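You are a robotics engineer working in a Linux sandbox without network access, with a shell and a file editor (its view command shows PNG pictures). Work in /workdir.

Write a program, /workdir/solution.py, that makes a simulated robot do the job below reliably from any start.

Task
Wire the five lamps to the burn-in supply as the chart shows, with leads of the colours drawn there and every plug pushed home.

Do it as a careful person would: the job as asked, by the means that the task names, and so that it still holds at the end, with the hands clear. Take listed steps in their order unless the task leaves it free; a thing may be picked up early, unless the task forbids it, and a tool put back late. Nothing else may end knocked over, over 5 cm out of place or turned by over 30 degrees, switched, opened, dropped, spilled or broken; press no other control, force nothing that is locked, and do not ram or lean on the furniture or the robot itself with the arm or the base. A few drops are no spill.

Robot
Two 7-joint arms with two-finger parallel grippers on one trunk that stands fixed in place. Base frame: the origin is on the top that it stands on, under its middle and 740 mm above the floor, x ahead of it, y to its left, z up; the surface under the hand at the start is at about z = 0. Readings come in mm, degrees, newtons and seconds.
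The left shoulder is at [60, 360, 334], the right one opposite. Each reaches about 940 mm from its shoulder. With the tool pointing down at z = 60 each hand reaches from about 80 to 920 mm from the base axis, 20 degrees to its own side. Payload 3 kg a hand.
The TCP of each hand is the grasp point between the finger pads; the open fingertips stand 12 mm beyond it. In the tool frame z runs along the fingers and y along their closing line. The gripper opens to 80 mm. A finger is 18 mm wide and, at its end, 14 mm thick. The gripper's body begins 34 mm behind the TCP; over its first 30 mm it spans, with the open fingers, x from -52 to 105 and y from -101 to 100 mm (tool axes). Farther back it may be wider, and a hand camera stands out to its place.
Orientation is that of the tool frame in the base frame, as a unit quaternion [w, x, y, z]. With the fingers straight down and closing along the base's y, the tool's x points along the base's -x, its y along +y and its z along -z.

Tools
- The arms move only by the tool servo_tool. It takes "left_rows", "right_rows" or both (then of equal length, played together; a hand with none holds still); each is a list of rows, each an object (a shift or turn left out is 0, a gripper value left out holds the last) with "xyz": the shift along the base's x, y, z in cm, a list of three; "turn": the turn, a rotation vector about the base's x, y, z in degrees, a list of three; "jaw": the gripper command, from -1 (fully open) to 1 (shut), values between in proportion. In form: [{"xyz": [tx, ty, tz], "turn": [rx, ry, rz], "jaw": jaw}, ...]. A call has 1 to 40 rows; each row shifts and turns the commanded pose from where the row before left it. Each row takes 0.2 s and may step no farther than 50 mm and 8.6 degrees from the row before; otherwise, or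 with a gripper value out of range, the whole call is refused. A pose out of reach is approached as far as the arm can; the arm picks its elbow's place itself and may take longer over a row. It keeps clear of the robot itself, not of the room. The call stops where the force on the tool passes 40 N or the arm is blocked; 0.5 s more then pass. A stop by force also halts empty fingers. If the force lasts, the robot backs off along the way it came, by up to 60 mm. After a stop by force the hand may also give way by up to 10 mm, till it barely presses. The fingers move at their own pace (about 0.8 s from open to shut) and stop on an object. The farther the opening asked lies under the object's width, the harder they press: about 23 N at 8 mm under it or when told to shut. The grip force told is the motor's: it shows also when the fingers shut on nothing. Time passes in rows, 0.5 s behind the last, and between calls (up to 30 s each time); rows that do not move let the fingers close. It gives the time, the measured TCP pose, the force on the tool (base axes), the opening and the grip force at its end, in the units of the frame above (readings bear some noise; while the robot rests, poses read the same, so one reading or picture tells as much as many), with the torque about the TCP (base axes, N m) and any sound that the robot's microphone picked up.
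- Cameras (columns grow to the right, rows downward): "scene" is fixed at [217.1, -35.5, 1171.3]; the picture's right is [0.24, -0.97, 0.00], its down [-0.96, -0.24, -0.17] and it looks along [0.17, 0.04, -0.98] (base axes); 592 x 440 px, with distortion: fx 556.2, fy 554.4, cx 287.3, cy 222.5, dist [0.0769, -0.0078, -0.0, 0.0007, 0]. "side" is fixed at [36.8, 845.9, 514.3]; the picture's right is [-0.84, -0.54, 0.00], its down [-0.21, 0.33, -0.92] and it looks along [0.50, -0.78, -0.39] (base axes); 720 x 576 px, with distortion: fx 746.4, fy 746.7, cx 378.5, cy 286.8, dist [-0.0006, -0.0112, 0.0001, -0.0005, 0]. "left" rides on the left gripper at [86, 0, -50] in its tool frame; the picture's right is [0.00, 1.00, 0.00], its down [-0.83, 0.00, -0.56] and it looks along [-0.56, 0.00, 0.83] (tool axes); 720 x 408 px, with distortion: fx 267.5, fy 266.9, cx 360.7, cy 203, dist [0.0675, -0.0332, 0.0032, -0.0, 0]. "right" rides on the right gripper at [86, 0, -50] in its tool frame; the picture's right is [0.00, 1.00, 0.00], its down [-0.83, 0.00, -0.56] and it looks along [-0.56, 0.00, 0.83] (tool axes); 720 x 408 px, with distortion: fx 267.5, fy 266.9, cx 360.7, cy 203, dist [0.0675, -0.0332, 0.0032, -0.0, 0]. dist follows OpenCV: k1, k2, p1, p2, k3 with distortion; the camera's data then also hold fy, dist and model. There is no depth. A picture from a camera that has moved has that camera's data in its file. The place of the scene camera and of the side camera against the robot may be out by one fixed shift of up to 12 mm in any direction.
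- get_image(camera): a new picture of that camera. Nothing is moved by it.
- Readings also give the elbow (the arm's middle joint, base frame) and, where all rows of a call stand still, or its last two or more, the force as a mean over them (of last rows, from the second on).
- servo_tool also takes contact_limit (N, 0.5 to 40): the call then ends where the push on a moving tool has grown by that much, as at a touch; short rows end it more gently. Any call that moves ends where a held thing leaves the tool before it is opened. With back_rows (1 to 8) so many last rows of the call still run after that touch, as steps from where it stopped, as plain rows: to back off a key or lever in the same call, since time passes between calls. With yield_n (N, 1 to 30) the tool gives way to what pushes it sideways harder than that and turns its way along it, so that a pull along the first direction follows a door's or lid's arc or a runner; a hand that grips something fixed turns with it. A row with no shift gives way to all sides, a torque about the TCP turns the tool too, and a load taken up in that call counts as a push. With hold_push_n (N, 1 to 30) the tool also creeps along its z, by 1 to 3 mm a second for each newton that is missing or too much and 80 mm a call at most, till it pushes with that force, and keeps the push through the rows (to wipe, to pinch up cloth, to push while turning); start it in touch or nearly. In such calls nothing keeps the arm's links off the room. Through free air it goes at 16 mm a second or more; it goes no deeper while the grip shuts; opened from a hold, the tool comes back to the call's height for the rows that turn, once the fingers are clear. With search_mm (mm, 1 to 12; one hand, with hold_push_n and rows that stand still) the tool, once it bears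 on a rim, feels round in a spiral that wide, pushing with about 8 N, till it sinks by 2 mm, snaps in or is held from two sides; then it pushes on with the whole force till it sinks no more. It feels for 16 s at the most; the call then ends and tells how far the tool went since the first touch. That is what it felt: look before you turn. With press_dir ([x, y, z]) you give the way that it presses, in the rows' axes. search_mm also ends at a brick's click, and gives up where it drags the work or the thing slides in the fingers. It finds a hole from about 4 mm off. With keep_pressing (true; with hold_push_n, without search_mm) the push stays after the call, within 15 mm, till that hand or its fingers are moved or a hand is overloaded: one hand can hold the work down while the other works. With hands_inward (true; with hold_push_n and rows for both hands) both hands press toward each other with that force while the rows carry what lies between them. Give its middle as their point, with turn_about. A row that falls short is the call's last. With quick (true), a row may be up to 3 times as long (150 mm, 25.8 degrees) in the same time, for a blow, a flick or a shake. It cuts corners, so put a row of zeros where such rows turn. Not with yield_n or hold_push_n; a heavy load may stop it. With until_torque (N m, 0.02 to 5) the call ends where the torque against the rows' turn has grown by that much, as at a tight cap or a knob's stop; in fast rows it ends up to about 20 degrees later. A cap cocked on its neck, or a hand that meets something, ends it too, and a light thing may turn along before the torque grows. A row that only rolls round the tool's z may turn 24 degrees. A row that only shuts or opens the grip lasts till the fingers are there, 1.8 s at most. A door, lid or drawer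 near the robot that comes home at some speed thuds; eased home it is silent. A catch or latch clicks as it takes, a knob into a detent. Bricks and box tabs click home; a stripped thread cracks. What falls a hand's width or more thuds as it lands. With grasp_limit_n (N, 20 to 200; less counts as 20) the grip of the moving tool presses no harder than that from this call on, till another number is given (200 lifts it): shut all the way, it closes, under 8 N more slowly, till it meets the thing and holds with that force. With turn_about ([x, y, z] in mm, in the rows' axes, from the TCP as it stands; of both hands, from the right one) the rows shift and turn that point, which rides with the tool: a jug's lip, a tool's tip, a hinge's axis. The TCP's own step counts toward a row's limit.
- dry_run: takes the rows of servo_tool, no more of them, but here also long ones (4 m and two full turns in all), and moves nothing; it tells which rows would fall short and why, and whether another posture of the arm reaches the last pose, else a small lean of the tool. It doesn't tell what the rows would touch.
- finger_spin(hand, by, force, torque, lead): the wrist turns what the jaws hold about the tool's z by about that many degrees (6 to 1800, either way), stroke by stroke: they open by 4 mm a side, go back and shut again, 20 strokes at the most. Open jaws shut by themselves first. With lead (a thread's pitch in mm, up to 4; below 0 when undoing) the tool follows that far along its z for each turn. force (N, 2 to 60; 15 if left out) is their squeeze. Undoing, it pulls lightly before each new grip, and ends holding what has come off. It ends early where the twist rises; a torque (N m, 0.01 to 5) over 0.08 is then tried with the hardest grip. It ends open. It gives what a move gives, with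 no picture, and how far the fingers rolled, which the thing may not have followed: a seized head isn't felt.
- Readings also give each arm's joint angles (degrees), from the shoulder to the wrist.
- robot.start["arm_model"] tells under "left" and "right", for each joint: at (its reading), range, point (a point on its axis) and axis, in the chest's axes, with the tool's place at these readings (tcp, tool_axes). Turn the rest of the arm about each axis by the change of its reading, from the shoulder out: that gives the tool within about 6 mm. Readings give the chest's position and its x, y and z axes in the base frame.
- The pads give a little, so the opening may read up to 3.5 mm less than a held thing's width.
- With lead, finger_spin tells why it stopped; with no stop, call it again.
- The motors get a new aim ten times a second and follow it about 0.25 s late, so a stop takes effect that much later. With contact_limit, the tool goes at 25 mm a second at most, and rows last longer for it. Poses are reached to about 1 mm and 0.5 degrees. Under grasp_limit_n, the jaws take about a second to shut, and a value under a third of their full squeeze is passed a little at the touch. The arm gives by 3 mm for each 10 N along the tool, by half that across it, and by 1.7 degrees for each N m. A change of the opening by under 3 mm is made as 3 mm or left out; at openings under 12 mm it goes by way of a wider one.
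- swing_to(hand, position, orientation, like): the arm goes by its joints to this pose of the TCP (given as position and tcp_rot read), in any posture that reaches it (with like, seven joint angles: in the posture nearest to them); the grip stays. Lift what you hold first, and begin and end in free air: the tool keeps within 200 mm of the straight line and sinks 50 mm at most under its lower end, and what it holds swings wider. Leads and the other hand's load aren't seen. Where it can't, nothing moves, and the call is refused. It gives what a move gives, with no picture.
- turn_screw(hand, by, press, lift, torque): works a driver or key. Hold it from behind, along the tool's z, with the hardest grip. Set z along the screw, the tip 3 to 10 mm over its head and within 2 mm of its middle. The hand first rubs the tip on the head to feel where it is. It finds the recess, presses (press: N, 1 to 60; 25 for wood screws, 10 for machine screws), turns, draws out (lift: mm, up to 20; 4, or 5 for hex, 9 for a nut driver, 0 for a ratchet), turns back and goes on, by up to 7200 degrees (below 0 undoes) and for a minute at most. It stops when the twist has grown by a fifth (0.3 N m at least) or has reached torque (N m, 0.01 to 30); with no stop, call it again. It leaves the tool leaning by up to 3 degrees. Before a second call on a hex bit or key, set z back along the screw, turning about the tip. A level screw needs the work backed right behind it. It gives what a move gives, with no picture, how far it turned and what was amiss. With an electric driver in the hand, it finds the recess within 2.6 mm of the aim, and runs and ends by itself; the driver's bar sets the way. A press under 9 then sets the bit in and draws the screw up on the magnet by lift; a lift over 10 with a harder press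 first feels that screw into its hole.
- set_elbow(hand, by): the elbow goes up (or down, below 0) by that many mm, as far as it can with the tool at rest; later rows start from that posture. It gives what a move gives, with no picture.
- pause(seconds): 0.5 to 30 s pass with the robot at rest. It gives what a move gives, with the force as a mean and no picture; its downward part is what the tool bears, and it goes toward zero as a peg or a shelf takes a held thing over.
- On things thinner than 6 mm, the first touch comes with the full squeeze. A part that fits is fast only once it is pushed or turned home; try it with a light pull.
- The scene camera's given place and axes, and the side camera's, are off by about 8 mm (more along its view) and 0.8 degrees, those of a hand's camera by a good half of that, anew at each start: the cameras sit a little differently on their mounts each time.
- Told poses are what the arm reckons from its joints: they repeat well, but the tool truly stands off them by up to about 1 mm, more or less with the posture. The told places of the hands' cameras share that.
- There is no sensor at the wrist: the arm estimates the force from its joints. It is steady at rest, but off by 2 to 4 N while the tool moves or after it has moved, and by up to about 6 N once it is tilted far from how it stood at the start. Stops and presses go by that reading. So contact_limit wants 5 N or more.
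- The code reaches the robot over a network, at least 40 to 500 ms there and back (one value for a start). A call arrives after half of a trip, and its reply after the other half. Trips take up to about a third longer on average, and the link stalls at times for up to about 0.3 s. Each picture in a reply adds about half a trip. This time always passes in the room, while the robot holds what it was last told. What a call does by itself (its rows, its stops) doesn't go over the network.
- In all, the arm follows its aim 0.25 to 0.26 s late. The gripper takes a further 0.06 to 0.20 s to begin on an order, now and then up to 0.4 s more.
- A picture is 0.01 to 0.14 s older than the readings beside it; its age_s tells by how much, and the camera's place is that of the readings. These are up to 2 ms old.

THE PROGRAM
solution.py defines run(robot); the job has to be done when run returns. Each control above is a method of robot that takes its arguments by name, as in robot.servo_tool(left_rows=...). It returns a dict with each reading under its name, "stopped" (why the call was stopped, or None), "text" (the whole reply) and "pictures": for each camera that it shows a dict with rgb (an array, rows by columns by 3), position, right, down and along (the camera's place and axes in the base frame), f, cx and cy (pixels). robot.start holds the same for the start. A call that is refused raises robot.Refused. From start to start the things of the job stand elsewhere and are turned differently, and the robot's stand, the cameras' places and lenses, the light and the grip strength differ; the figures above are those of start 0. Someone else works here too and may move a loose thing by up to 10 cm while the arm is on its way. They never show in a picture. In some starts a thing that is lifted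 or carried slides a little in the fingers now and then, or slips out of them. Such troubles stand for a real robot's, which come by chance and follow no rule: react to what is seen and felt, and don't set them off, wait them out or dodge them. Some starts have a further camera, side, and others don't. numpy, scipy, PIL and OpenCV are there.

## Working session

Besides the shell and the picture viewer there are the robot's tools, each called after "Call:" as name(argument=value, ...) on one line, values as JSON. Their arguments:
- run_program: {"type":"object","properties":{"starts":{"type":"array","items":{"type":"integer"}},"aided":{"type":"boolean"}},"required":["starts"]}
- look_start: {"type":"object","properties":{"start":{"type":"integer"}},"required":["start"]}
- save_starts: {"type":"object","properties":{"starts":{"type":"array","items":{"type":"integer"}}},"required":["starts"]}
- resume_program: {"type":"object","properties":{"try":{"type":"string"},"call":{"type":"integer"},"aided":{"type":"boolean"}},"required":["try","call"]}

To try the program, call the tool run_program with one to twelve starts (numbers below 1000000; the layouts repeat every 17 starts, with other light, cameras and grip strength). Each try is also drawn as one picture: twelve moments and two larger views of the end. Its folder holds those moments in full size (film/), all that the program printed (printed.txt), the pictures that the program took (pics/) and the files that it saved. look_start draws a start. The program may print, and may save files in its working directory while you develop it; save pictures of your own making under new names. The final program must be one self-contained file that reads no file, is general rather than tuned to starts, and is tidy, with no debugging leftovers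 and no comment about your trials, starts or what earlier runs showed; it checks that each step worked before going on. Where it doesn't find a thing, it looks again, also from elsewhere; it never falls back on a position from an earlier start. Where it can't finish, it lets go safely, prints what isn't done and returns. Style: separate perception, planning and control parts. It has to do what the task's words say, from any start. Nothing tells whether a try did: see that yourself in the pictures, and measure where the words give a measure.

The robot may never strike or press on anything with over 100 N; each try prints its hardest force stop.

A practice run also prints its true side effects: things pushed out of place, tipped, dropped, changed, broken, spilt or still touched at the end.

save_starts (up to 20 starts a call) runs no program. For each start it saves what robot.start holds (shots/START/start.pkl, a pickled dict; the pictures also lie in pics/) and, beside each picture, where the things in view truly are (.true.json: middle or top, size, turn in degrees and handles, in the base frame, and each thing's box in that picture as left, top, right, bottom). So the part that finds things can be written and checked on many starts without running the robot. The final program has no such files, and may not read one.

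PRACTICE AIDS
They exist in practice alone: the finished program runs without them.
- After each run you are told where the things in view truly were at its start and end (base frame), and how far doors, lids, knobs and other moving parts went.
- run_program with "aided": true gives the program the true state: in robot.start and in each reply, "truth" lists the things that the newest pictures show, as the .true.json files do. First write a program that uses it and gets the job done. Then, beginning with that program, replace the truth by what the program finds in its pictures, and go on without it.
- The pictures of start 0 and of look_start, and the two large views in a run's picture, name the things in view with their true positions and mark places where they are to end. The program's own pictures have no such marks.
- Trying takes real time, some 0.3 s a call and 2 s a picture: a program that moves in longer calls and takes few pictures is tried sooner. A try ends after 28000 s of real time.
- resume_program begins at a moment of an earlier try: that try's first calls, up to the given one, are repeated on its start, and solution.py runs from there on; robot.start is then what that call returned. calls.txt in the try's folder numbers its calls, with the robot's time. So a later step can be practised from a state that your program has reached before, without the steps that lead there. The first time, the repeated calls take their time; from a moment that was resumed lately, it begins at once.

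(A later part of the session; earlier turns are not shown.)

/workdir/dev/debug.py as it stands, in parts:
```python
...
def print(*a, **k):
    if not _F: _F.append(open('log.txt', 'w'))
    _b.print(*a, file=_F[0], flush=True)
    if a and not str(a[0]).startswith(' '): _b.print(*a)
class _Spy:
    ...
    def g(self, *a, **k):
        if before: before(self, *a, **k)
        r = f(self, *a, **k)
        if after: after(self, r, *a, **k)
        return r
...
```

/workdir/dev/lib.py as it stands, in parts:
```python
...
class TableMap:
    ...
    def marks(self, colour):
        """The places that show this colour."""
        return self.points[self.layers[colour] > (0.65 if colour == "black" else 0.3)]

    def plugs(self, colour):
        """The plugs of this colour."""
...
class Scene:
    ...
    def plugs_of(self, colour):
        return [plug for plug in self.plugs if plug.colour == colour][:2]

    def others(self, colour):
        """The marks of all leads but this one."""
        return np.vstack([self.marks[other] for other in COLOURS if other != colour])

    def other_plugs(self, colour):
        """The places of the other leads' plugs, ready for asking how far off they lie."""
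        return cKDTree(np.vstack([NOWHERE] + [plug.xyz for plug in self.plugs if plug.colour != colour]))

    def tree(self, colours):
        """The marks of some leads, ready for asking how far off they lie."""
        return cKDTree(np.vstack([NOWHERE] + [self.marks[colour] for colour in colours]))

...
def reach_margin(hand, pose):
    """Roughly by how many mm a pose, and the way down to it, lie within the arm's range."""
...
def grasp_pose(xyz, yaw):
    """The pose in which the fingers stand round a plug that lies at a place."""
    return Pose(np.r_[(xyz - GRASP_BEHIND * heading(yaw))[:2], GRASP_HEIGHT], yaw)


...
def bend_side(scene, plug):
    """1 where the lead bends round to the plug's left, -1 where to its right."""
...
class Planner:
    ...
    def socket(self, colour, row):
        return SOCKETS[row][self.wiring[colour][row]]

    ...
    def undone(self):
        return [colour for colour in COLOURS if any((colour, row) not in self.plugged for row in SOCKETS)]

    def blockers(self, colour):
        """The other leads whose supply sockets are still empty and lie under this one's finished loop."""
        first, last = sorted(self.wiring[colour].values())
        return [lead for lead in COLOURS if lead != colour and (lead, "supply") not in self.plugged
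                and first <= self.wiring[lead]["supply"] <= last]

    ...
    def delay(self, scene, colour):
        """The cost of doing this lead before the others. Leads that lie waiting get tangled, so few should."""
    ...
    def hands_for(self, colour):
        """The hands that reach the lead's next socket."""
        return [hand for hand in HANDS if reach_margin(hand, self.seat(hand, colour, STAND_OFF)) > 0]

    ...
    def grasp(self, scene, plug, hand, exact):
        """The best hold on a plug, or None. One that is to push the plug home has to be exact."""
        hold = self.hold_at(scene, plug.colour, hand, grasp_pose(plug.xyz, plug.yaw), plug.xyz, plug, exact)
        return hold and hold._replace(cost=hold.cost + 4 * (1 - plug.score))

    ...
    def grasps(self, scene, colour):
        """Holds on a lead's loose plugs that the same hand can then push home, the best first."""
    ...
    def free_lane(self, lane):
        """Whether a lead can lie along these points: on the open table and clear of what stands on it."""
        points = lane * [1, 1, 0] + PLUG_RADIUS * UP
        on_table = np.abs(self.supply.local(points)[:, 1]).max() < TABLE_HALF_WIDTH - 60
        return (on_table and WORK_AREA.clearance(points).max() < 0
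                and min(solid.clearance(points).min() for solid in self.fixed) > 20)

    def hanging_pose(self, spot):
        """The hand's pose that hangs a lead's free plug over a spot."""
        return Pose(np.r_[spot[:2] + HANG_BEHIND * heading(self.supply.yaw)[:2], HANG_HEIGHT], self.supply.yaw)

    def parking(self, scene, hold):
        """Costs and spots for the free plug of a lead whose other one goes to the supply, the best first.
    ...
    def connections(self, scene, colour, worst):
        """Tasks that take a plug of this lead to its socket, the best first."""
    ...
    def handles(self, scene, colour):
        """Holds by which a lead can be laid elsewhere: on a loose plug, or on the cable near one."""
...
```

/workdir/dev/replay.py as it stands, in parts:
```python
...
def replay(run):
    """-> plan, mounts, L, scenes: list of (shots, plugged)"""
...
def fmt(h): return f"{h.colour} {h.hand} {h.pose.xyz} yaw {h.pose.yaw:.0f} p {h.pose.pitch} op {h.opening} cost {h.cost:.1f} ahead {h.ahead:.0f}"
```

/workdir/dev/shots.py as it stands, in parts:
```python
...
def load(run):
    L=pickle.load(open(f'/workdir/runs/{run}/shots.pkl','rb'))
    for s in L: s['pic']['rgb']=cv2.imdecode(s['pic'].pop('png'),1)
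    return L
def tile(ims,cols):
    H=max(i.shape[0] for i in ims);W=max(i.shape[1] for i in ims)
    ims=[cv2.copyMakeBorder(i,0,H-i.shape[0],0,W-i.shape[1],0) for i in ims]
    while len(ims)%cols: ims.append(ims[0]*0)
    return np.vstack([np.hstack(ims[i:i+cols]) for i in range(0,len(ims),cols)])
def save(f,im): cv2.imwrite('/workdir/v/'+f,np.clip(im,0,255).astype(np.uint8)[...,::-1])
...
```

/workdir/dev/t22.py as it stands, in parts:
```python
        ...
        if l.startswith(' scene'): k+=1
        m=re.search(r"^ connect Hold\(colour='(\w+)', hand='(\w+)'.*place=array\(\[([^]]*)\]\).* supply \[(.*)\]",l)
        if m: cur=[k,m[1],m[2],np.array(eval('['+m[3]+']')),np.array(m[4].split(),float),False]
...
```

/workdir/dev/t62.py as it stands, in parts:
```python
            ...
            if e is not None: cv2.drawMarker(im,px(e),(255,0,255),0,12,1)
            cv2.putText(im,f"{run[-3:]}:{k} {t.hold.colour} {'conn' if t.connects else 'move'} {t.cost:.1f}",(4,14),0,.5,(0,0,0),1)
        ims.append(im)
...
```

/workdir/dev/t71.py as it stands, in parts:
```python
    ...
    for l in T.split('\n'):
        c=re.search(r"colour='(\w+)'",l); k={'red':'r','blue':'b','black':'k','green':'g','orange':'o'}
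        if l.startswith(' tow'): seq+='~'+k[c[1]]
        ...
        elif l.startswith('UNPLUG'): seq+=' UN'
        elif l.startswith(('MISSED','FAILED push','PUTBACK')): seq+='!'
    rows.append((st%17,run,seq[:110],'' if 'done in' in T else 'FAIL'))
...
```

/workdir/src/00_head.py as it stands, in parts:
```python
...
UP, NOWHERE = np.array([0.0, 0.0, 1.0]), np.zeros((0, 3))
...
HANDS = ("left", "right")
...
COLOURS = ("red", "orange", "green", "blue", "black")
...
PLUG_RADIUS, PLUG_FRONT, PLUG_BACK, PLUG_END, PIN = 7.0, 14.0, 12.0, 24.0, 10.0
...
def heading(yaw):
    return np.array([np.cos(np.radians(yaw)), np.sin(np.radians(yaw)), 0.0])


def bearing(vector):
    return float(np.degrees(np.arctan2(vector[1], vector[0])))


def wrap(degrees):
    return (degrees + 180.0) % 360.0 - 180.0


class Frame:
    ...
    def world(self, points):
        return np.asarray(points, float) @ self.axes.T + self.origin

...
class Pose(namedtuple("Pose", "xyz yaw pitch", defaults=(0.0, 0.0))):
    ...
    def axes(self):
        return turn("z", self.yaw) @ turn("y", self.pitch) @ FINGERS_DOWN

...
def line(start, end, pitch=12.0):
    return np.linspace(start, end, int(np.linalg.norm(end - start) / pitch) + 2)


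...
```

View /workdir/v/a.png

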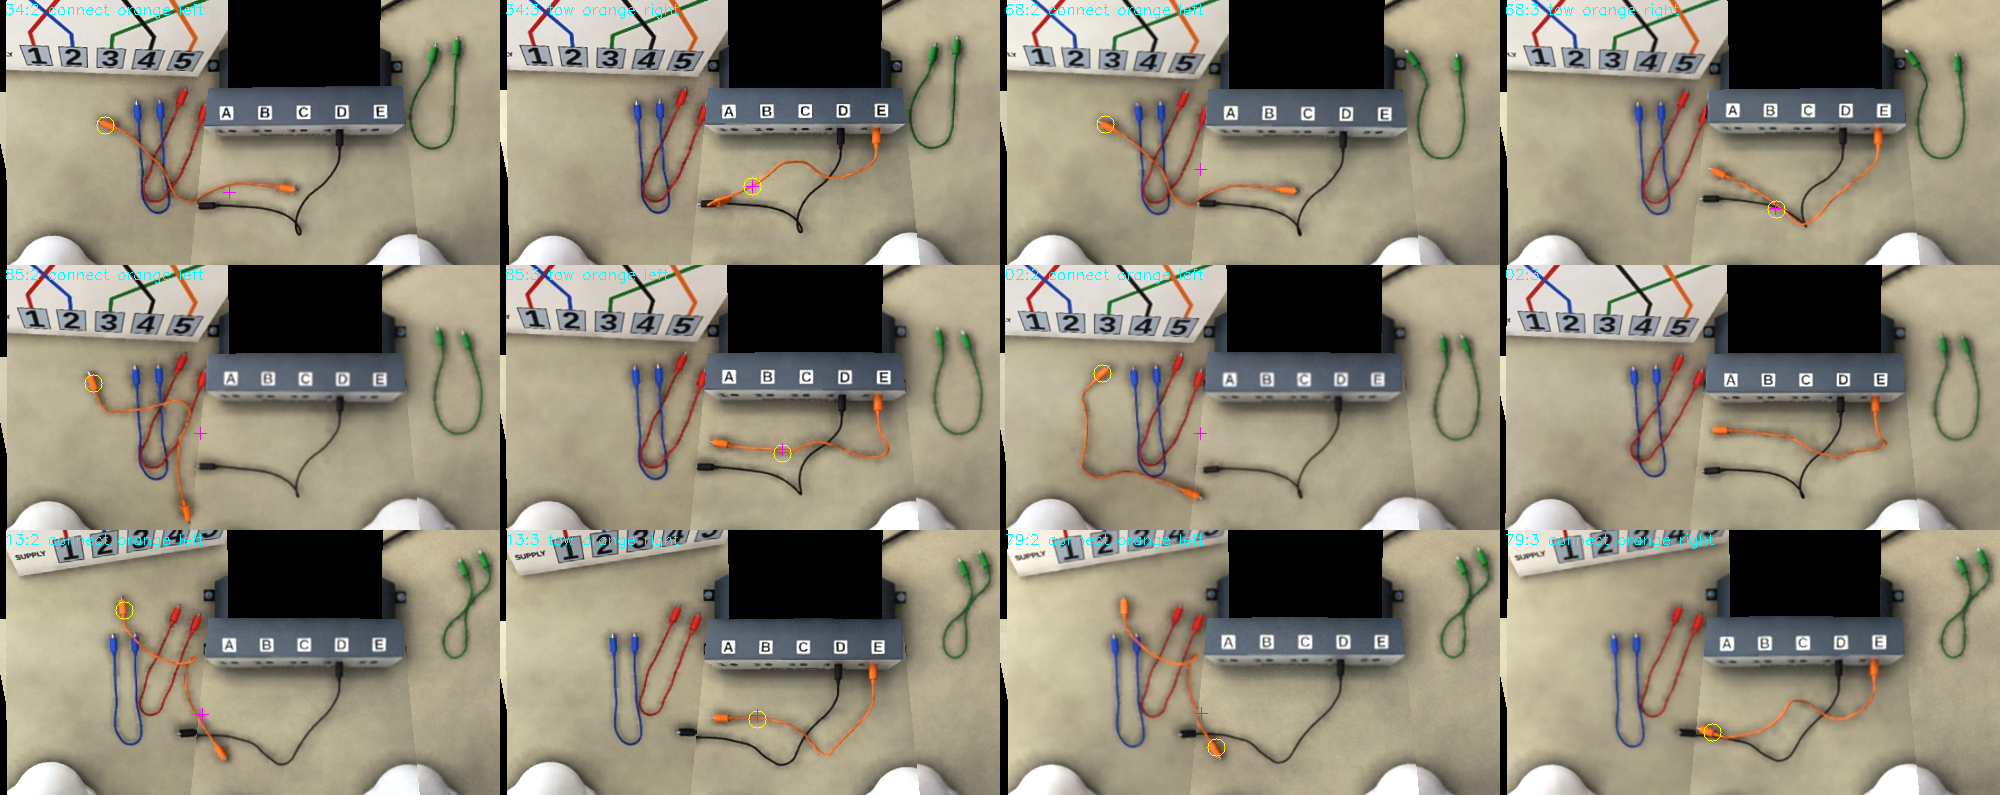

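```bash
cd /workdir/dev; cat > t72.py <<'E'
from replay import *; import sys
plan,m,L,scene,n=replay('049_start219')
sc=scene(0)
for c in ('black','green','orange','blue','red'):
    print(c,'delay',plan.delay(sc,c))
    for p in sc.plugs_of(c): print('  ',p.xyz,round(p.yaw),bend_side(sc,p),[ (h, (g:=plan.grasp(sc,p,h,True)) and round(g.cost,1)) for h in plan.hands_for(c)])
    for t in plan.connections(sc,c,4)[:3]: print('     ',round(t.cost,2),fmt(t.hold),t.spot)
sc=scene(2); plan.on_top='orange'
h=plan.grasps(sc,'orange')[0]; print(fmt(h))
for c,s in plan.parking(sc,h)[:8]: print(round(c,2),s)
sc=scene(4)
print([fmt(h) for h in plan.handles(sc,'orange')[:5]])
E
python3 t72.py; grep -n "landing" ../runs/049_start219/log.txt | head -5
```

```text
black delay 1.5
   [399.3 312.8   7. ] -13 1.0 [('left', 0.5)]
   [409.2 355.3   7. ] -13 -1.0 [('left', 0.5)]
      1.47 black left [407.3 355.8  14.5] yaw -13 p 0.0 op 28.0 cost 0.5 ahead 0 [218.4  66.    7. ]
      1.78 black left [407.3 355.8  14.5] yaw -13 p 0.0 op 28.0 cost 0.5 ahead 0 [211.4  11.4   7. ]
      1.78 black left [397.4 313.3  14.5] yaw -13 p 0.0 op 28.0 cost 1.0 ahead 0 [218.4  66.    7. ]
green delay 3.0
   [ 508.5 -463.8    7. ] 17 1.0 [('left', None), ('right', 0.4)]
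   [ 496.3 -421.3    7. ] 17 -1.0 [('left', None), ('right', None)]
      0.97 green right [ 506.6 -464.4   14.5] yaw 17 p 0.0 op 28.0 cost 0.4 ahead 0 [211.3  76.4   7. ]
      1.47 green right [ 506.6 -464.4   14.5] yaw 17 p 0.0 op 28.0 cost 0.4 ahead 0 [149.7 159.    7. ]
      1.49 green right [ 506.6 -464.4   14.5] yaw 17 p 0.0 op 28.0 cost 0.4 ahead 0 [231.3  82.8   7. ]
orange delay 6.0
   [ 417.7 -477.5    7. ] -12 1.0 [('left', None)]
   [ 426.8 -433.8    7. ] -12 -1.0 [('left', None)]
blue delay 3.0
   [380.3 190.    7. ] 5 -1.0 [('left', 2.9), ('right', 2.9)]
   [383.2 144.9   7. ] 3 1.0 [('left', 3.6), ('right', 3.6)]
      5.18 blue left [378.3 189.9  14.5] yaw 5 p 0.0 op 28.0 cost 3.4 ahead 0 [170.8 178.7   7. ]
      5.18 blue right [378.3 189.9  14.5] yaw 5 p 0.0 op 28.0 cost 3.4 ahead 0 [170.8 178.7   7. ]
      5.19 blue left [381.2 144.8  14.5] yaw 3 p 0.0 op 28.0 cost 3.6 ahead 0 [170.8 178.7   7. ]
red delay 3.0
   [408.3 101.7   7. ] -23 -1.0 [('left', None), ('right', None)]
   [376.6  60.    7. ] -18 1.0 [('left', None), ('right', None)]
orange left [380.6 253.1  14.5] yaw -46 p 0.0 op 28.0 cost 1.7 ahead 0
1.82 [263.8  59.7   7. ]
1.9 [127.2 -41.6   7. ]
1.96 [243.1   6.5   7. ]
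1.98 [293.4  61.    7. ]
2.11 [148.5 -28.    7. ]
2.21 [107.1 -57.    7. ]
2.28 [231.4 -47.2   7. ]
2.28 [98.5 -0.7  7. ]
['orange right [ 225.9 -137.5   14.9] yaw 90 p 18.0 op 79 cost 18.0 ahead 139', 'orange left [ 222.3 -156.5   13. ] yaw -81 p 0.0 op 79 cost 18.9 ahead -157', 'orange left [ 225.7 -138.2   14.7] yaw -90 p -15.0 op 79 cost 19.2 ahead -139', 'orange left [ 221.1 -161.    14.7] yaw -81 p -15.0 op 79 cost 20.0 ahead -157', 'orange right [ 221.3 -160.3   14.9] yaw 99 p 18.0 op 79 cost 20.3 ahead 157']
81: landing Pose(xyz=array([343.9, 246.5,  15.7]), yaw=210.0, pitch=-15.0)
158: landing Pose(xyz=array([ 200. , -100. ,   15.5]), yaw=-120.0, pitch=0.0)
210: landing Pose(xyz=array([250. , 100. ,  15.5]), yaw=-120.0, pitch=0.0)
284: landing Pose(xyz=array([350. , 309. ,  15.7]), yaw=-90.00000000000001, pitch=-15.0)
388: landing Pose(xyz=array([323.2, 234.5,  14. ]), yaw=210.0, pitch=0.0)
```

```bash
cd /workdir/dev; cat > t73.py <<'E'
from replay import *; import sys,glob
ims=[]
for a in sys.argv[1:]:
    run,_,ks=a.partition(':'); plan,m,L,scene,n=replay(run)
    for k in range(n):
        sc=scene(k)
        if len(sc.maps)<5: continue
        im=np.full((290,600,3),200,np.uint8); px=lambda p:(int((900-p[1])/3),int((830-p[0])/3))
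        for c,col in zip(COLOURS,[(255,0,0),(255,128,0),(0,160,0),(0,0,255),(0,0,0)]):
            for p in sc.marks[c]: cv2.circle(im,px(p),0,col,-1)
        cv2.polylines(im,[np.array([px(p) for p in plan.supply.world([[0,-173,0],[0,173,0],[171,173,0],[171,-173,0]])])],True,(90,90,90))
        cv2.rectangle(im,px((640,640)),px((-20,-640)),(255,255,255))
        cv2.putText(im,f"{run[-3:]}:{k}",(4,14),0,.5,(0,0,0),1)
        ims.append(im); break
save('a.png',tile(ims,3))
E
python3 t73.py 049_start219 049_start209 045_start164 037_start120 037_start135 042_start137 048_start202 045_start157 048_start185
```

```text
(no output)
```

View /workdir/v/a.png

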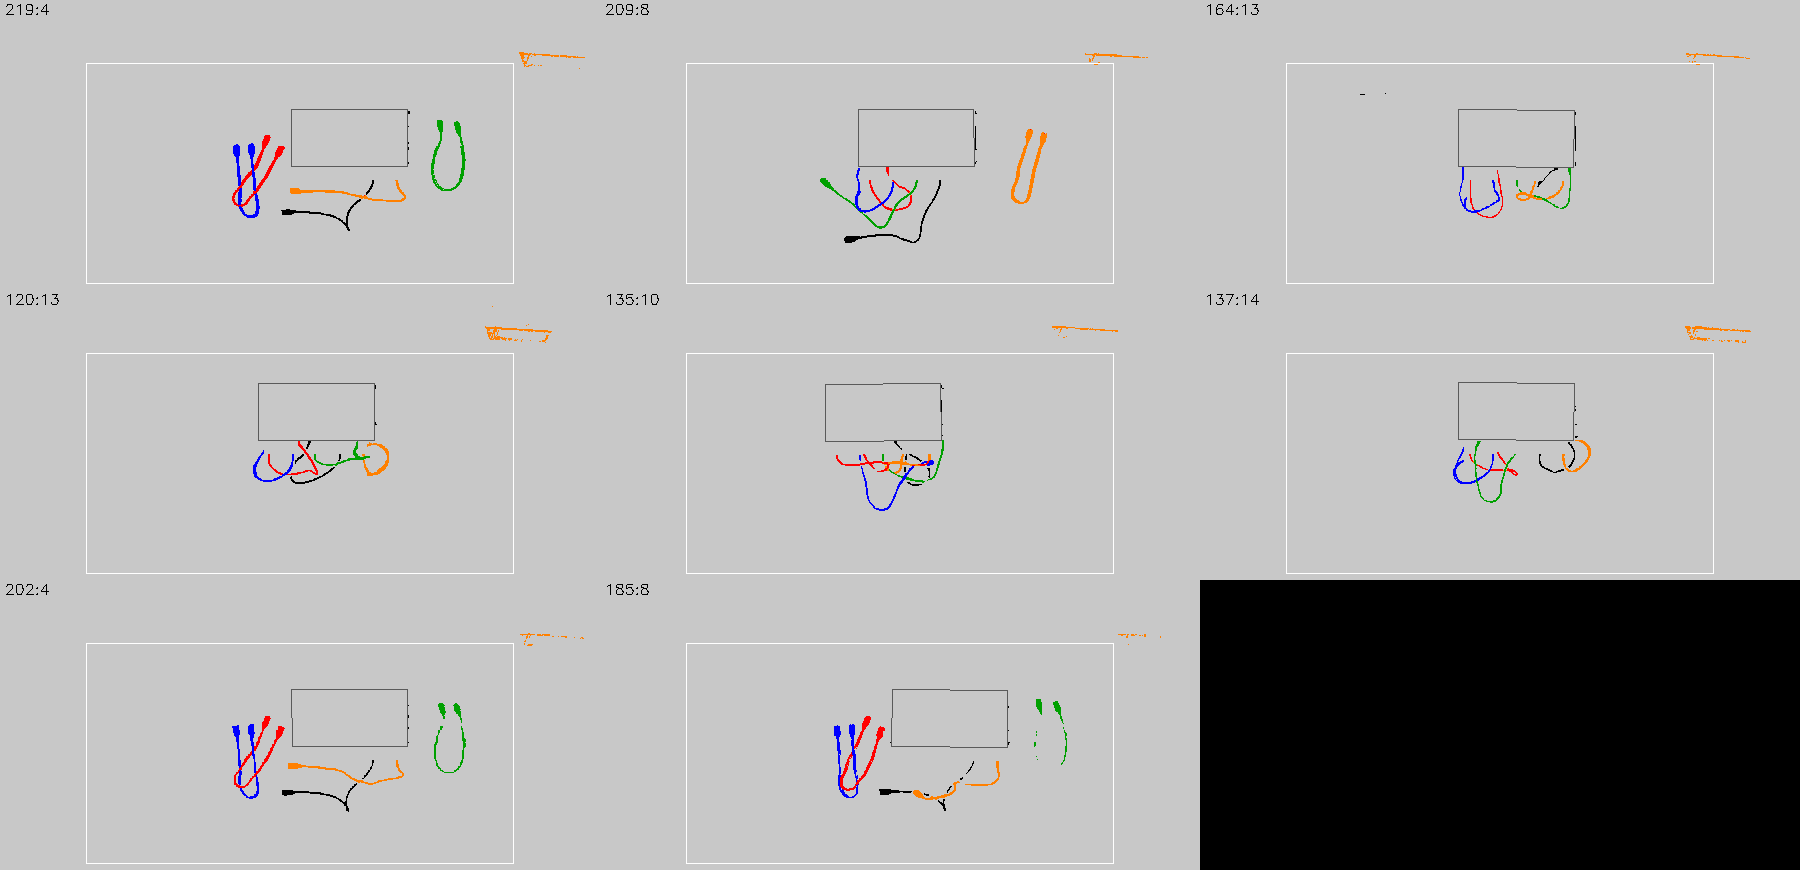

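```bash
cd /workdir/dev; cat > t74.py <<'E'
from replay import *; import glob,ast,pickle
rows=[]
for f in sorted(glob.glob('/workdir/runs/04[2589]_*/log.txt')):
    run=f.split('/')[3]; L=open(f).read().split('\n')
    plan=replay(run)[0]; pend=None
    for l in L:
        if l.startswith(' connect'):
            pend=None
            if ' supply [' in l: pend=[re.search(r"colour='(\w+)'",l)[1],np.array(l.split(' supply [')[1].strip(']').split(),float),False,re.search(r"hand='(\w+)'",l)[1]]
        if pend and l.startswith('   pushed'): pend[2]=l.endswith(' 1')
        if l.startswith(' scene') and pend:
            c,spot,ok,hand=pend; pend=None
            P=[p for p in ast.literal_eval(l[7:]) if p[0]==c]
            if ok:
                so=plan.socket(c,'supply')*[0,1,0]+PLUG_RADIUS*UP
                tail,front=plan.supply.world(so+[[-38,0,0],[-120,0,0]])
                rows.append(dict(run=run,c=c,hand=hand,spot=spot,tail=tail,front=front,plug=P[0][1:4] if P else None))
pickle.dump(rows,open('t74.pkl','wb')); print(len(rows))
E
python3 t74.py; cat > t75.py <<'E'
from replay import *; import pickle
R=pickle.load(open('t74.pkl','rb')); A=[]
for r in R:
    if r['plug'] is None: continue
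    d=r['spot']-r['tail']; s=np.sign(d[1]); way=heading(bearing(r['spot']-r['front'])); n=heading(bearing(way)+90*s)
    e=np.r_[r['plug'][:2],7]-r['spot']
    A.append((round(np.linalg.norm(d),-1),abs(bearing(d)),s,e@way,e@n,s*wrap(r['plug'][2]-bearing(way))))
A=np.array(A); print(len(A))
for ln in (340,290,240):
  for lo,hi in ((55,87),(87,103),(103,118),(118,181)):
    B=A[(A[:,0]==ln)&(A[:,1]>=lo)&(A[:,1]<hi)]
    if len(B)>2: print(ln,lo,hi,len(B),'along',np.percentile(B[:,3],[10,50,90]).round(),'out',np.percentile(B[:,4],[10,50,90]).round(),'yaw',np.percentile(B[:,5],[10,50,90]).round())
E
python3 t75.py
```

```text
253
253
340 55 87 90 along [-42. -30. -24.] out [ 1. 11. 20.] yaw [-9.  2. 11.]
340 87 103 24 along [-50. -31.  17.] out [-13.   5.  23.] yaw [-17.   5.  30.]
340 103 118 27 along [-36. -27.  -6.] out [-3. 14. 17.] yaw [-7. -0. 17.]
340 118 181 12 along [-39. -24.   4.] out [-3. 16. 20.] yaw [-5. -2. 45.]
290 55 87 4 along [-42. -28. -14.] out [ 6. 10. 12.] yaw [-12.   0.   3.]
290 87 103 7 along [-43. -21.   8.] out [-6. 15. 26.] yaw [-3. -1.  8.]
290 103 118 45 along [-38. -24. -11.] out [ 1. 18. 29.] yaw [-9.  0. 11.]
290 118 181 9 along [-57. -22.  -7.] out [12. 22. 33.] yaw [-12.   0.   8.]
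240 103 118 12 along [-55. -31.  -6.] out [ 5. 18. 35.] yaw [-6.  8. 16.]
240 118 181 21 along [-26. -14.   1.] out [-8. 21. 34.] yaw [-22.  -4.  15.]
```

```bash
cd /workdir/dev; cat > t76.py <<'E'
from replay import *; import glob,ast,pickle
rows=[]
for f in sorted(glob.glob('/workdir/runs/04[2589]_*/log.txt')):
    run=f.split('/')[3]; L=open(f).read().split('\n')
    if run[-3:] in('164','151'): continue
    plan,m,S,scene,n=replay(run); k=-1; seen=set()
    for i,l in enumerate(L):
        if l.startswith(' scene'): k+=1
        if l.startswith('UNPLUG'): break
        if l.startswith(' connect') and ' supply [' in l:
            c=re.search(r"colour='(\w+)'",l)[1]; spot=np.array(l.split(' supply [')[1].strip(']').split(),float); hand=re.search(r"hand='(\w+)'",l)[1]
            out=''
            for x in L[i+1:]:
                if x.startswith('UNPLUG'): out+='U'; break
                if x.startswith((' tow',' connect')) and f"colour='{c}'" in x[:40]:
                    if ' supply ' in x: out='again'; break
                    out+='~' if x.startswith(' tow') else 'C'
                if x.startswith(('MISSED '+c,'FAILED push '+c,'PUTBACK '+c)): out+='!'
                if x.startswith('   pushed '+c) and x.endswith(' 1') and 'C' in out: break
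            if out=='again': continue
            sc=scene(k); so=plan.socket(c,'supply')*[0,1,0]+PLUG_RADIUS*UP
            tail,front=plan.supply.world(so+[[-38,0,0],[-120,0,0]]); way=heading(bearing(spot-front))
            P=[grasp_pose(spot-s*way-14*plan.supply.axes[:,0],bearing(way)) for s in (10,28,46)]
            ease=np.minimum(plan.ease(P,HANDS),60); room=cKDTree(sc.others(c)).query([p.xyz for p in P])[0]
            rows.append((round(ease.mean()),round(room.min()),c,run[-3:],int(run[-3:])%17,out,bool(plan.blockers(c))))
            pickle.dump(rows,open('t76.pkl','wb'))
E
time python3 t76.py; python3 - <<'E'
import pickle,collections
R=pickle.load(open('t76.pkl','rb'))
for lo,hi in ((-99,-20),(-20,-5),(-5,10),(10,25),(25,45),(45,99)):
    for a,b in ((0,15),(15,30),(30,50),(50,999)):
        B=[r for r in R if lo<=r[0]<hi and a<=r[1]<b]
        if B: print('ease',lo,hi,'room',a,b,len(B),dict(collections.Counter(r[5] for r in B)), sorted({(r[4],r[2][:3]) for r in B if r[5]!='C'}))
E
```

```text
ease -99 -20 room 30 50 1 {'~C': 1} [(15, 'blu')]
ease -99 -20 room 50 999 2 {'~C': 1, 'U': 1} [(5, 'bla'), (11, 'bla')]
ease -20 -5 room 30 50 4 {'~C': 1, '~C!~!C!~!~~~C': 1, 'U': 2} [(15, 'ora')]
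ease -20 -5 room 50 999 10 {'~!~C': 1, '~C': 6, '~~C': 1, '~~!C': 1, 'C': 1} [(0, 'bla'), (0, 'gre'), (4, 'bla'), (4, 'gre'), (5, 'bla'), (6, 'red'), (11, 'bla'), (14, 'bla')]
ease -5 10 room 15 30 3 {'C': 2, '~!~C': 1} [(9, 'ora')]
ease -5 10 room 30 50 5 {'~!~C': 1, 'C': 3, 'C!~!~C': 1} [(9, 'gre'), (11, 'red')]
ease -5 10 room 50 999 20 {'C': 15, '~~C': 2, 'U': 1, '~C': 2} [(5, 'gre'), (7, 'bla'), (8, 'bla'), (11, 'ora'), (11, 'red')]
ease 10 25 room 15 30 2 {'~!~U': 1, 'C': 1} [(1, 'gre')]
ease 10 25 room 30 50 6 {'C': 5, '~~C': 1} [(13, 'gre')]
ease 10 25 room 50 999 41 {'C': 36, '~C': 2, '~~C': 1, 'U': 2} [(9, 'bla'), (15, 'bla'), (16, 'blu')]
ease 25 45 room 0 15 5 {'C': 4, 'C!~C': 1} [(9, 'gre')]
ease 25 45 room 15 30 5 {'C': 5} []
ease 25 45 room 30 50 8 {'C': 8} []
ease 25 45 room 50 999 52 {'C': 52} []
ease 45 99 room 15 30 1 {'C': 1} []
ease 45 99 room 30 50 6 {'C': 6} []
ease 45 99 room 50 999 52 {'C': 52} []
real	4m23.094s
user	4m39.388s
sys	0m4.731s
```

```bash
cd /workdir/dev; cat > t77.py <<'E'
from replay import *; import glob,ast,pickle,sys
from multiprocessing import Pool
def feats(self, scene, colour, hand, side):
    socket = self.socket(colour, "supply") * [0, 1, 0] + PLUG_RADIUS * UP
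    tail, front = self.supply.world(socket + [[-38, 0, 0], [-120, 0, 0]])
    marks = cKDTree(scene.others(colour)); plugs = scene.other_plugs(colour)
    loose = scene.tree(c for c in self.undone() if c != colour)
    loops = scene.tree(c for c in COLOURS if c not in self.undone())
    blockers = [self.socket(lead, "supply")[1] - socket[1] for lead in self.blockers(colour)]
    out=[]
    for angle, length in product(np.arange(60.0, 301.0, 2.5), (340.0, 315., 290.0, 265., 240.0)):
        spot = tail + length * heading(self.supply.yaw + angle)
        lane, way = line(spot, front), heading(bearing(spot - front))
        if reach_margin(hand, self.hanging_pose(spot)) < 0 or not self.free_lane(lane): continue
        P=[grasp_pose(spot-s*way-14*self.supply.axes[:,0],bearing(way)) for s in (10,28,46)]
        out.append(dict(spot=spot,length=length,angle=angle,ease=self.ease(P,HANDS),room=marks.query([p.xyz for p in P])[0],
          natural=side*np.sin(np.radians(angle))>0,covers=loose.query(lane)[0].min()<15,tangles=np.sum(loops.query(lane)[0]<30),
          passes=sum(o*np.sin(np.radians(angle))>0 for o in blockers),plugs=plugs.query(lane)[0].min(),blockers=bool(blockers),
          covered=[c for c in self.undone() if c!=colour and scene.tree([c]).query(lane)[0].min()<15]))
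    return out
def one(f):
    rows=[]; run=f.split('/')[3]; L=open(f).read().split('\n')
    plan,m,S,scene,n=replay(run); k=-1
    for i,l in enumerate(L):
        if l.startswith(' scene'): k+=1
        if l.startswith('UNPLUG'): break
        if l.startswith(' connect') and ' supply [' in l:
            c=re.search(r"colour='(\w+)'",l)[1]; spot=np.array(l.split(' supply [')[1].strip(']').split(),float); hand=re.search(r"hand='(\w+)'",l)[1]
            xyz=np.array(re.search(r'place=array\(\[([^\]]*)',l)[1].split(','),float); sc=scene(k)
            p=min(sc.plugs_of(c),key=lambda p:np.linalg.norm(p.xyz-xyz))
            rows.append(dict(run=run,k=k,c=c,spot=spot,opts=feats(plan,sc,c,hand,bend_side(sc,p)),marks=sc.marks,sup=plan.supply.origin))
    return rows
with Pool(2) as p: R=sum(p.map(one,sorted(glob.glob('/workdir/runs/04[89]_*/log.txt'))+['/workdir/runs/045_start160/log.txt']),[])
pickle.dump(R,open('t77.pkl','wb')); print(len(R))
E
time python3 t77.py; cat > t78.py <<'E'
from replay import *; import pickle
R=pickle.load(open('t77.pkl','rb'))
def worth(o):
    e=np.minimum(o['ease'],40).mean(); room=np.minimum(o['room'],60)
    return (2*e+3*min(e-25,0)+room.mean()+min(o['plugs'],50)+10*o['natural']+.5*o['length']-(180 if o['blockers'] else 15)*o['covers']-6*o['tangles']-30*o['passes']-25*np.sum(room[:2]<20))
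def d(o): return f"({o['spot'][0]:.0f},{o['spot'][1]:.0f}) L{o['length']:.0f} e{np.minimum(o['ease'],60).mean():.0f} r{min(o['room'].min(),99):.0f} t{o['tangles']} {''.join(c[:3] for c in o['covered'])} p{o['passes']} w{worth(o):.0f}"
for r in sorted(R,key=lambda r:(int(r['run'][-3:])%17,r['c'])):
    old=min(r['opts'],key=lambda o:np.linalg.norm(o['spot']-r['spot'])); new=max(r['opts'],key=worth)
    if old['ease'].mean()<22 or new['ease'].mean()<22 or np.linalg.norm(old['spot']-new['spot'])>60:
        print(int(r['run'][-3:])%17,r['run'][-3:],r['c'][:5].ljust(5),'W' if old['blockers'] else '-',d(old).ljust(46),d(new))
E
python3 t78.py
```

```text
121
0 204 black W (102,-137) L240 e-10 r99 t0  p0 w113           (196,163) L315 e23 r54 t8  p1 w229
1 171 black W (173,179) L340 e10 r78 t0  p1 w226             (197,164) L315 e24 r54 t0  p1 w281
1 205 black W (199,194) L340 e21 r70 t2  p1 w268             (197,165) L315 e25 r62 t1  p1 w279
1 171 blue  - (373,352) L340 e28 r52 t0 red p0 w326          (474,328) L340 e40 r35 t0 red p0 w337
1 205 green - (401,-385) L340 e30 r78 t16 bla p0 w229        (329,265) L315 e33 r79 t19  p0 w230
1 205 red   W (220,-182) L290 e38 r99 t0  p1 w300            (501,353) L315 e31 r38 t0  p0 w309
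2 206 red   - (343,371) L340 e15 r99 t0  p0 w281             (445,355) L340 e55 r99 t0  p0 w360
3 207 blue  W (188,-171) L240 e21 r99 t4  p0 w238            (196,-178) L240 e25 r99 t4  p0 w257
4 208 black W (174,181) L340 e9 r82 t0  p1 w222              (198,166) L315 e25 r58 t3  p1 w269
4 174 green - (282,284) L340 e8 r66 t15  p0 w166             (328,264) L315 e33 r84 t18  p0 w236
5 209 black - (121,178) L340 e-22 r63 t6 gre p0 w43          (210,189) L315 e22 r15 t19 oragre p0 w141
5 209 green W (291,290) L340 e8 r99 t19  p0 w129             (335,287) L340 e32 r99 t18  p0 w237
5 209 red   W (219,-201) L290 e20 r87 t0  p1 w262            (206,-197) L290 e23 r96 t0  p1 w274
6 210 green - (156,173) L290 e0 r58 t0 bla p0 w176           (261,177) L240 e29 r21 t0  p0 w254
6 210 red   W (176,-157) L290 e9 r96 t0  p1 w204             (198,-170) L290 e26 r74 t5  p1 w257
7 160 black - (101,-114) L240 e-4 r99 t0  p0 w135            (240,210) L340 e32 r58 t13 oragre p0 w250
8 178 black - (103,-116) L240 e-3 r99 t0  p0 w139            (240,208) L340 e33 r28 t16 gre p0 w205
8 178 green W (198,200) L290 e19 r90 t10  p0 w224            (210,178) L265 e32 r71 t10  p0 w257
9 179 black W (204,115) L340 e16 r54 t0  p1 w252             (219,119) L340 e26 r42 t0  p1 w295
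9 213 black W (203,114) L340 e15 r55 t0  p1 w246             (217,117) L340 e26 r43 t0  p1 w294
9 179 blue  W (193,189) L290 e20 r44 t3  p1 w230             (205,193) L290 e27 r34 t3  p1 w246
9 213 blue  W (192,188) L290 e20 r44 t4  p1 w221             (204,192) L290 e26 r34 t4  p1 w239
9 179 green - (149,160) L340 e-2 r46 t0 bla p0 w167          (265,165) L315 e39 r8 t0 redbla p0 w262
9 179 orang - (233,56) L340 e8 r23 t0 bla p0 w193            (220,-50) L240 e19 r35 t0 bla p0 w217
9 213 orang - (232,55) L340 e8 r22 t0 bla p0 w192            (219,-51) L240 e18 r33 t0 bla p0 w215
10 180 orang - (282,155) L340 e8 r46 t0 bla p0 w216           (253,149) L340 e34 r21 t0 bla p0 w292
11 181 black - (123,181) L340 e-23 r63 t1 gre p0 w68          (278,226) L340 e13 r56 t10 gre p0 w194
11 181 blue  W (209,-209) L240 e17 r51 t0  p0 w238            (209,-209) L240 e17 r51 t0  p0 w238
11 198 blue  W (210,-211) L240 e17 r52 t0  p0 w236            (210,-211) L240 e17 r52 t0  p0 w236
11 215 blue  W (209,-211) L240 e16 r54 t0  p0 w234            (209,-211) L240 e16 r54 t0  p0 w234
11 181 green W (218,232) L290 e6 r67 t8  p0 w172              (202,201) L265 e19 r38 t8  p0 w215
11 198 green W (190,222) L290 e-3 r99 t0  p0 w177             (199,198) L265 e19 r96 t0  p0 w270
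11 198 green W (190,222) L290 e-3 r99 t0  p0 w177             (199,198) L265 e19 r98 t0  p0 w270
11 215 green W (216,230) L290 e7 r57 t8  p0 w174              (211,203) L265 e20 r31 t8  p0 w218
11 215 orang W (190,37) L240 e1 r72 t0  p1 w130               (407,-500) L340 e53 r99 t0 gre p0 w190
11 181 red   - (241,-204) L290 e-2 r36 t0 blu p0 w142         (223,-226) L315 e10 r24 t0 greblu p0 w202
11 198 red   - (242,-206) L290 e-2 r36 t0 blu p0 w142         (224,-228) L315 e10 r23 t0 greblu p0 w200
11 215 red   - (146,-171) L290 e-5 r51 t0 blu p0 w137         (211,-173) L265 e25 r8 t0 blu p0 w156
12 182 black W (199,193) L340 e21 r56 t2  p1 w268             (198,165) L315 e24 r49 t0  p1 w279
12 216 black W (171,181) L340 e7 r74 t0  p1 w212              (195,166) L315 e24 r48 t3  p1 w259
12 216 green - (218,214) L290 e22 r46 t10  p0 w230            (218,186) L265 e33 r38 t9  p0 w245
12 216 red   W (218,-181) L290 e37 r99 t0  p1 w298            (404,364) L290 e37 r48 t0  p0 w321
13 183 blue  W (174,-171) L290 e11 r63 t0  p0 w235            (195,-185) L290 e22 r50 t6  p0 w253
13 183 green - (186,-182) L240 e21 r91 t0 bla p0 w255         (369,-338) L340 e33 r77 t11 bla p0 w274
14 184 black - (106,-105) L240 e-11 r99 t0 gre p0 w93         (198,188) L290 e24 r81 t10 gre p0 w225
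14 184 red   - (198,-177) L340 e23 r50 t0 blu p0 w299         (488,438) L340 e44 r48 t0  p0 w348
15 185 black W (217,67) L290 e23 r65 t0  p1 w263              (211,91) L315 e21 r50 t0  p1 w267
15 202 black W (217,66) L290 e23 r67 t0  p1 w263              (210,90) L315 e21 r51 t0  p1 w266
15 185 blue  W (170,180) L290 e9 r38 t0  p1 w172              (181,157) L265 e12 r32 t0  p1 w173
15 185 orang - (263,60) L340 e-16 r42 t0 bla p0 w104          (217,2) L290 e22 r11 t0 bla p0 w186
15 202 orang - (262,59) L340 e-16 r45 t0 bla p0 w97           (229,4) L290 e10 r21 t0 bla p0 w177
15 219 orang - (264,60) L340 e-16 r44 t0 bla p0 w96           (214,-26) L265 e24 r10 t0 bla p0 w176
16 203 black W (205,-212) L240 e18 r66 t0  p0 w254            (223,193) L240 e38 r99 t0  p1 w271
16 203 blue  W (199,-193) L340 e21 r91 t8  p0 w263            (227,-205) L340 e32 r85 t10  p0 w282
16 203 green - (284,-285) L340 e9 r67 t6 bla p0 w198          (358,-290) L340 e42 r99 t15 bla p0 w251
real	1m40.157s
user	3m10.148s
sys	0m1.622s
```

```bash
cd /workdir; sed -n 158,232p runs/049_start219/log.txt | grep -v "dry\|image\|STOPPED" | sed -E 's/ j=\[[^]]*\]//; s/Hold\(colour=//; s/pose=Pose\(xyz=array//' | cut -c1-210
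```

```text
 landing Pose(xyz=array([ 200. , -100. ,   15.5]), yaw=-120.0, pitch=0.0)
  #139 servo l t=523 p=[344.1, 111.1, 362.4] F=[0.2, -1.0, 0.5] w=13.1 head pan, tilt: [-9.4, 61.1]
  #140 set_e l t=523 p=[344.2, 111.2, 362.6] F=[0.2, -0.9, 0.5] w=13.1 left hand out of reach, approached as far as the arm can: row 1 head pan, tilt: [-9.4, 61.1]
  #141 servo l t=541 p=[201.0, -99.9, 32.9] F=[-0.7, -1.7, 1.4] w=13.1 head pan, tilt: [-9.4, 61.1]
  #142 servo l t=542 p=[201.4, -99.9, 21.9] F=[-1.2, -1.9, 1.7] w=13.1 head pan, tilt: [-9.4, 61.1]
  #143 servo l t=546 p=[201.2, -100.0, 16.2] F=[0.7, -1.6, 2.3] w=13.1 head pan, tilt: [-9.4, 61.1]
  #144 servo l t=547 p=[202.0, -100.4, 16.1] F=[1.3, -2.6, 3.8] w=27.6 head pan, tilt: [-9.4, 61.1]
  #145 servo l t=549 p=[201.0, -99.4, 75.1] F=[-0.4, -0.8, 2.1] w=28.1 head pan, tilt: [-9.4, 61.1]
  #146 servo l t=551 p=[217.5, -69.3, 339.5] F=[1.1, -0.3, 0.6] w=80.0 head pan, tilt: [-9.4, 61.1]
  #148 servo l t=558 p=[217.6, -68.9, 339.9] F=[-0.8, -1.4, -0.4] w=80.0 head pan, tilt: [-9.4, 61.1]
  #149 servo l t=563 p=[272.4, -149.8, 379.7] F=[0.9, -2.6, 0.5] w=80.0 head pan, tilt: [-9.4, 61.1]
  #151 servo l t=567 p=[382.6, 200.0, 379.3] F=[0.6, -2.3, 0.4] w=80.0 head pan, tilt: [-9.4, 61.1]
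  #153 swing l t=570 p=[169.9, 770.6, 559.2] F=[-2.6, -2.1, 0.2] w=80.0 head pan, tilt: [-9.4, 61.1]
  #154 servo r t=575 p=[381.1, -499.0, 379.0] F=[1.6, -0.2, 2.2] w=79.8 head pan, tilt: [-9.4, 61.1]
  #156 swing r t=578 p=[169.8, -770.3, 560.0] F=[0.1, 0.1, 1.5] w=79.8 head pan, tilt: [-9.4, 61.1]
 scene [('green', 449.0, -473.0, 16, 0.89, 67), ('red', 409.0, 102.0, -22, 0.89, 67), ('blue', 377.0, 147.0, 3, 0.88, 67), ('green', 454.0, -421.0, 7, 0.88, 67), ('blue', 377.0, 191.0, 6, 0.87, 67), ('black', 1
 connect 'orange', hand='left', ([ 201.2, -105.8,   14.5]), yaw=-124.87201433768827, pitch=0.0), opening=28.0, cost=3.5724186788232473, place=array([ 200.1, -107.4,    7. ]), yaw=-124.87201433768826, plug=Plug(
  #158 servo l t=587 p=[200.8, -106.6, 109.6] F=[1.2, -0.3, 1.7] w=80.0 head pan, tilt: [-9.4, 61.1]
  close 'orange', hand='left', ([ 201.1, -110.6,   14.5]), yaw=-130.105586651421, pitch=0.0), opening=28.0, cost=3.8085791894398673, place=array([ 199.8, -112.1,    7. ]), yaw=-130.105586651421, plug=Plug(colou
  #160 servo l t=589 p=[201.1, -110.6, 32.6] F=[-1.9, -1.2, 1.1] w=27.8 head pan, tilt: [-9.4, 61.1]
  #161 servo l t=590 p=[201.5, -110.8, 20.7] F=[-0.9, -0.8, 0.5] w=27.8 head pan, tilt: [-9.4, 61.1]
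  #162 servo l t=594 p=[201.5, -111.8, 16.3] F=[-1.0, -1.9, 3.6] w=27.8 head pan, tilt: [-9.4, 61.1] stopped in row 14 (left hand): the force on the tool changed by as much as was asked; the commanded pose now 
  #163 servo l t=595 p=[201.3, -111.8, 17.4] F=[-0.5, -2.4, 2.3] w=27.8 head pan, tilt: [-9.4, 61.1]
  #164 servo l t=597 p=[201.2, -111.7, 17.3] F=[-0.6, -2.3, 2.1] w=14.6 head pan, tilt: [-9.4, 61.1]
  #165 servo l t=631 p=[204.7, 28.6, 359.9] F=[0.7, -1.9, 1.5] w=14.6 head pan, tilt: [-9.4, 61.1]
  #166 set_e l t=633 p=[204.6, 29.0, 360.2] F=[0.4, -1.2, 0.9] w=14.6 left hand out of reach, approached as far as the arm can: row 1 head pan, tilt: [-9.4, 61.1]
  #167 servo l t=650 p=[289.1, -279.2, 107.7] F=[0.2, -0.4, 2.1] w=14.6 head pan, tilt: [-9.4, 61.1]
  #168 servo l t=654 p=[289.1, -279.0, 47.9] F=[0.4, -1.0, 2.2] w=14.6 head pan, tilt: [-9.4, 61.1]
  #169 servo l t=656 p=[300.9, -279.3, 47.7] F=[-0.3, -2.0, -0.7] w=14.6 head pan, tilt: [-9.4, 61.1]
  #170 servo l t=669 p=[313.8, -280.2, 56.3] F=[-2.3, -1.9, 2.4] w=14.5 the left tool went since the first touch: [2.2, -0.5, 8.9] head pan, tilt: [-9.4, 61.1] stopped in row 3 (left hand): it sank and bears ag
  #171 servo l t=670 p=[313.7, -280.5, 55.3] F=[-22.4, 4.6, 4.2] w=14.5 head pan, tilt: [-9.4, 61.1]
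  #172 servo l t=673 p=[313.4, -280.4, 53.6] F=[-22.0, 4.2, 5.6] w=14.4 head pan, tilt: [-9.4, 61.1]
  #173 servo l t=675 p=[313.1, -280.6, 51.5] F=[-21.8, 6.4, 5.8] w=14.2 head pan, tilt: [-9.4, 61.1]
  #174 servo l t=678 p=[312.4, -280.2, 49.4] F=[-21.7, 10.0, 8.2] w=14.1 head pan, tilt: [-9.4, 61.1]
  #175 servo l t=682 p=[316.5, -280.3, 55.3] F=[-21.9, 8.3, 9.1] w=14.1 head pan, tilt: [-9.4, 61.1]
  #176 servo l t=684 p=[318.3, -280.3, 57.2] F=[-21.2, 7.7, 9.3] w=14.1 head pan, tilt: [-9.4, 61.1]
 regrip
  #177 servo l t=686 p=[317.4, -280.0, 58.6] F=[-0.5, -1.1, -0.3] w=22.0 head pan, tilt: [-9.4, 61.1]
  #178 servo l t=688 p=[320.4, -279.0, 46.3] F=[-0.9, -1.6, 0.3] w=22.1 head pan, tilt: [-9.4, 61.1]
  #179 servo l t=689 p=[310.9, -279.0, 47.7] F=[0.1, -1.7, -0.5] w=22.0 head pan, tilt: [-9.4, 61.1]
  #180 servo l t=691 p=[311.0, -279.0, 47.5] F=[0.1, -1.6, -0.6] w=0.0 head pan, tilt: [-9.4, 61.1]
  #181 servo l t=692 p=[289.7, -278.6, 47.3] F=[0.8, -1.8, 1.1] w=0.0 head pan, tilt: [-9.4, 61.1]
   pushed orange left [-26.    0.4  -0.2] 0
FAILED push orange
 landing Pose(xyz=array([250. , 100. ,  15.5]), yaw=-120.0, pitch=0.0)
FAILED lay orange
  #183 servo l t=695 p=[289.5, -279.4, 47.2] F=[0.7, -0.8, 1.1] w=28.0 head pan, tilt: [-9.4, 61.1]
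  #184 servo l t=696 p=[289.6, -279.2, 107.6] F=[0.1, -1.8, -0.1] w=28.0 head pan, tilt: [-9.4, 61.1]
  #185 servo l t=698 p=[370.9, -250.5, 339.3] F=[0.3, -2.3, -0.6] w=79.7 head pan, tilt: [-9.4, 61.1]
  #187 servo l t=701 p=[271.2, -149.0, 379.8] F=[0.3, -0.5, 0.3] w=79.7 head pan, tilt: [-9.4, 61.1]
  #189 servo l t=705 p=[381.3, 200.5, 379.2] F=[-0.6, -2.7, -0.4] w=79.7 head pan, tilt: [-9.4, 61.1]
  #191 swing l t=709 p=[169.4, 770.2, 559.4] F=[-0.1, -0.7, -0.9] w=79.7 head pan, tilt: [-9.4, 61.1]
  #192 servo r t=713 p=[382.2, -498.9, 380.8] F=[0.2, -0.7, 1.4] w=79.8 head pan, tilt: [-9.4, 61.1]
  #194 swing r t=716 p=[169.8, -769.9, 559.8] F=[0.0, -0.8, -1.0] w=79.8 head pan, tilt: [-9.4, 61.1]
 scene [('black', 195.0, 36.0, 95, 0.92, 31), ('blue', 376.0, 191.0, 9, 0.91, 67), ('green', 449.0, -473.0, 16, 0.9, 67), ('red', 409.0, 101.0, -22, 0.89, 67), ('green', 455.0, -421.0, 7, 0.88, 67), ('blue', 37
 tow 'orange', hand='left', ([184.2, -92.9,  14.7]), yaw=-94.60383377708949, pitch=-15.0), opening=36.0, cost=3.93, place=array([182.7, -88.5,   7. ]), yaw=289.3961662229105, plug=None, ahead=-73.0)
  #196 servo l t=728 p=[184.7, -93.1, 110.3] F=[1.1, -0.6, 0.6] w=79.7 head pan, tilt: [-9.4, 61.1]
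  close 'orange', hand='left', ([178.6, -93.9,  14.7]), yaw=-92.76574259626429, pitch=-15.0), opening=36.0, cost=9.792642, place=array([176.9, -89.6,   2. ]), yaw=291.2342574037357, plug=None, ahead=0.0)
MISSED orange
  #198 servo l t=735 p=[272.4, -149.1, 380.8] F=[-0.1, -2.2, 1.2] w=79.7 head pan, tilt: [-9.4, 61.1]
```

```bash
cd /workdir; cat > dev/t79.py <<'E'
import re,glob
for f in sorted(glob.glob('/workdir/runs/0[34]*/log.txt')):
    run=f.split('/')[3]
    if run[:3] not in ('037','042','045','048','049'): continue
    L=[l for l in open(f).read().split('\n') if 'STOPPED' not in l]
    for i,l in enumerate(L):
        if l.startswith(' regrip'):
            j=i-1
            while j>i-12 and 'first touch' not in L[j] and 'searc' not in L[j]: j-=1
            pre=' '.join(L[j-1:i])
            if 'snap' not in pre:
                k=i
                while not L[k].startswith('   pushed'): k+=1
                z=float(re.search(r'p=\[[^,]*,[^,]*,([^\]]*)\]',L[i-1])[1]); z-=105.5 if z>80 else 47.5
                print(run,'rocks',i-j-1,'dz %.1f'%z,re.search(r'F=\[[^\]]*\] w=[\d.]+',L[i-1])[0],'->',re.search(r'w=[\d.]+',L[i+4])[0],L[k].strip())
E
python3 dev/t79.py
```

```text
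048_start184 rocks 6 dz -1.1 F=[-20.6, -0.9, -3.2] w=12.7 -> w=0.0 pushed red left [-26.1  -0.    0. ] 0
049_start219 rocks 6 dz 9.7 F=[-21.2, 7.7, 9.3] w=14.1 -> w=0.0 pushed orange left [-26.    0.4  -0.2] 0
049_start219 rocks 6 dz 6.4 F=[-21.9, -2.2, 3.4] w=13.1 -> w=5.9 pushed black left [-23.5   1.6   0.1] 0
049_start219 rocks 6 dz -0.1 F=[-22.7, -2.6, 1.7] w=13.4 -> w=13.4 pushed green left [-16.3   1.5   0.9] 0
```

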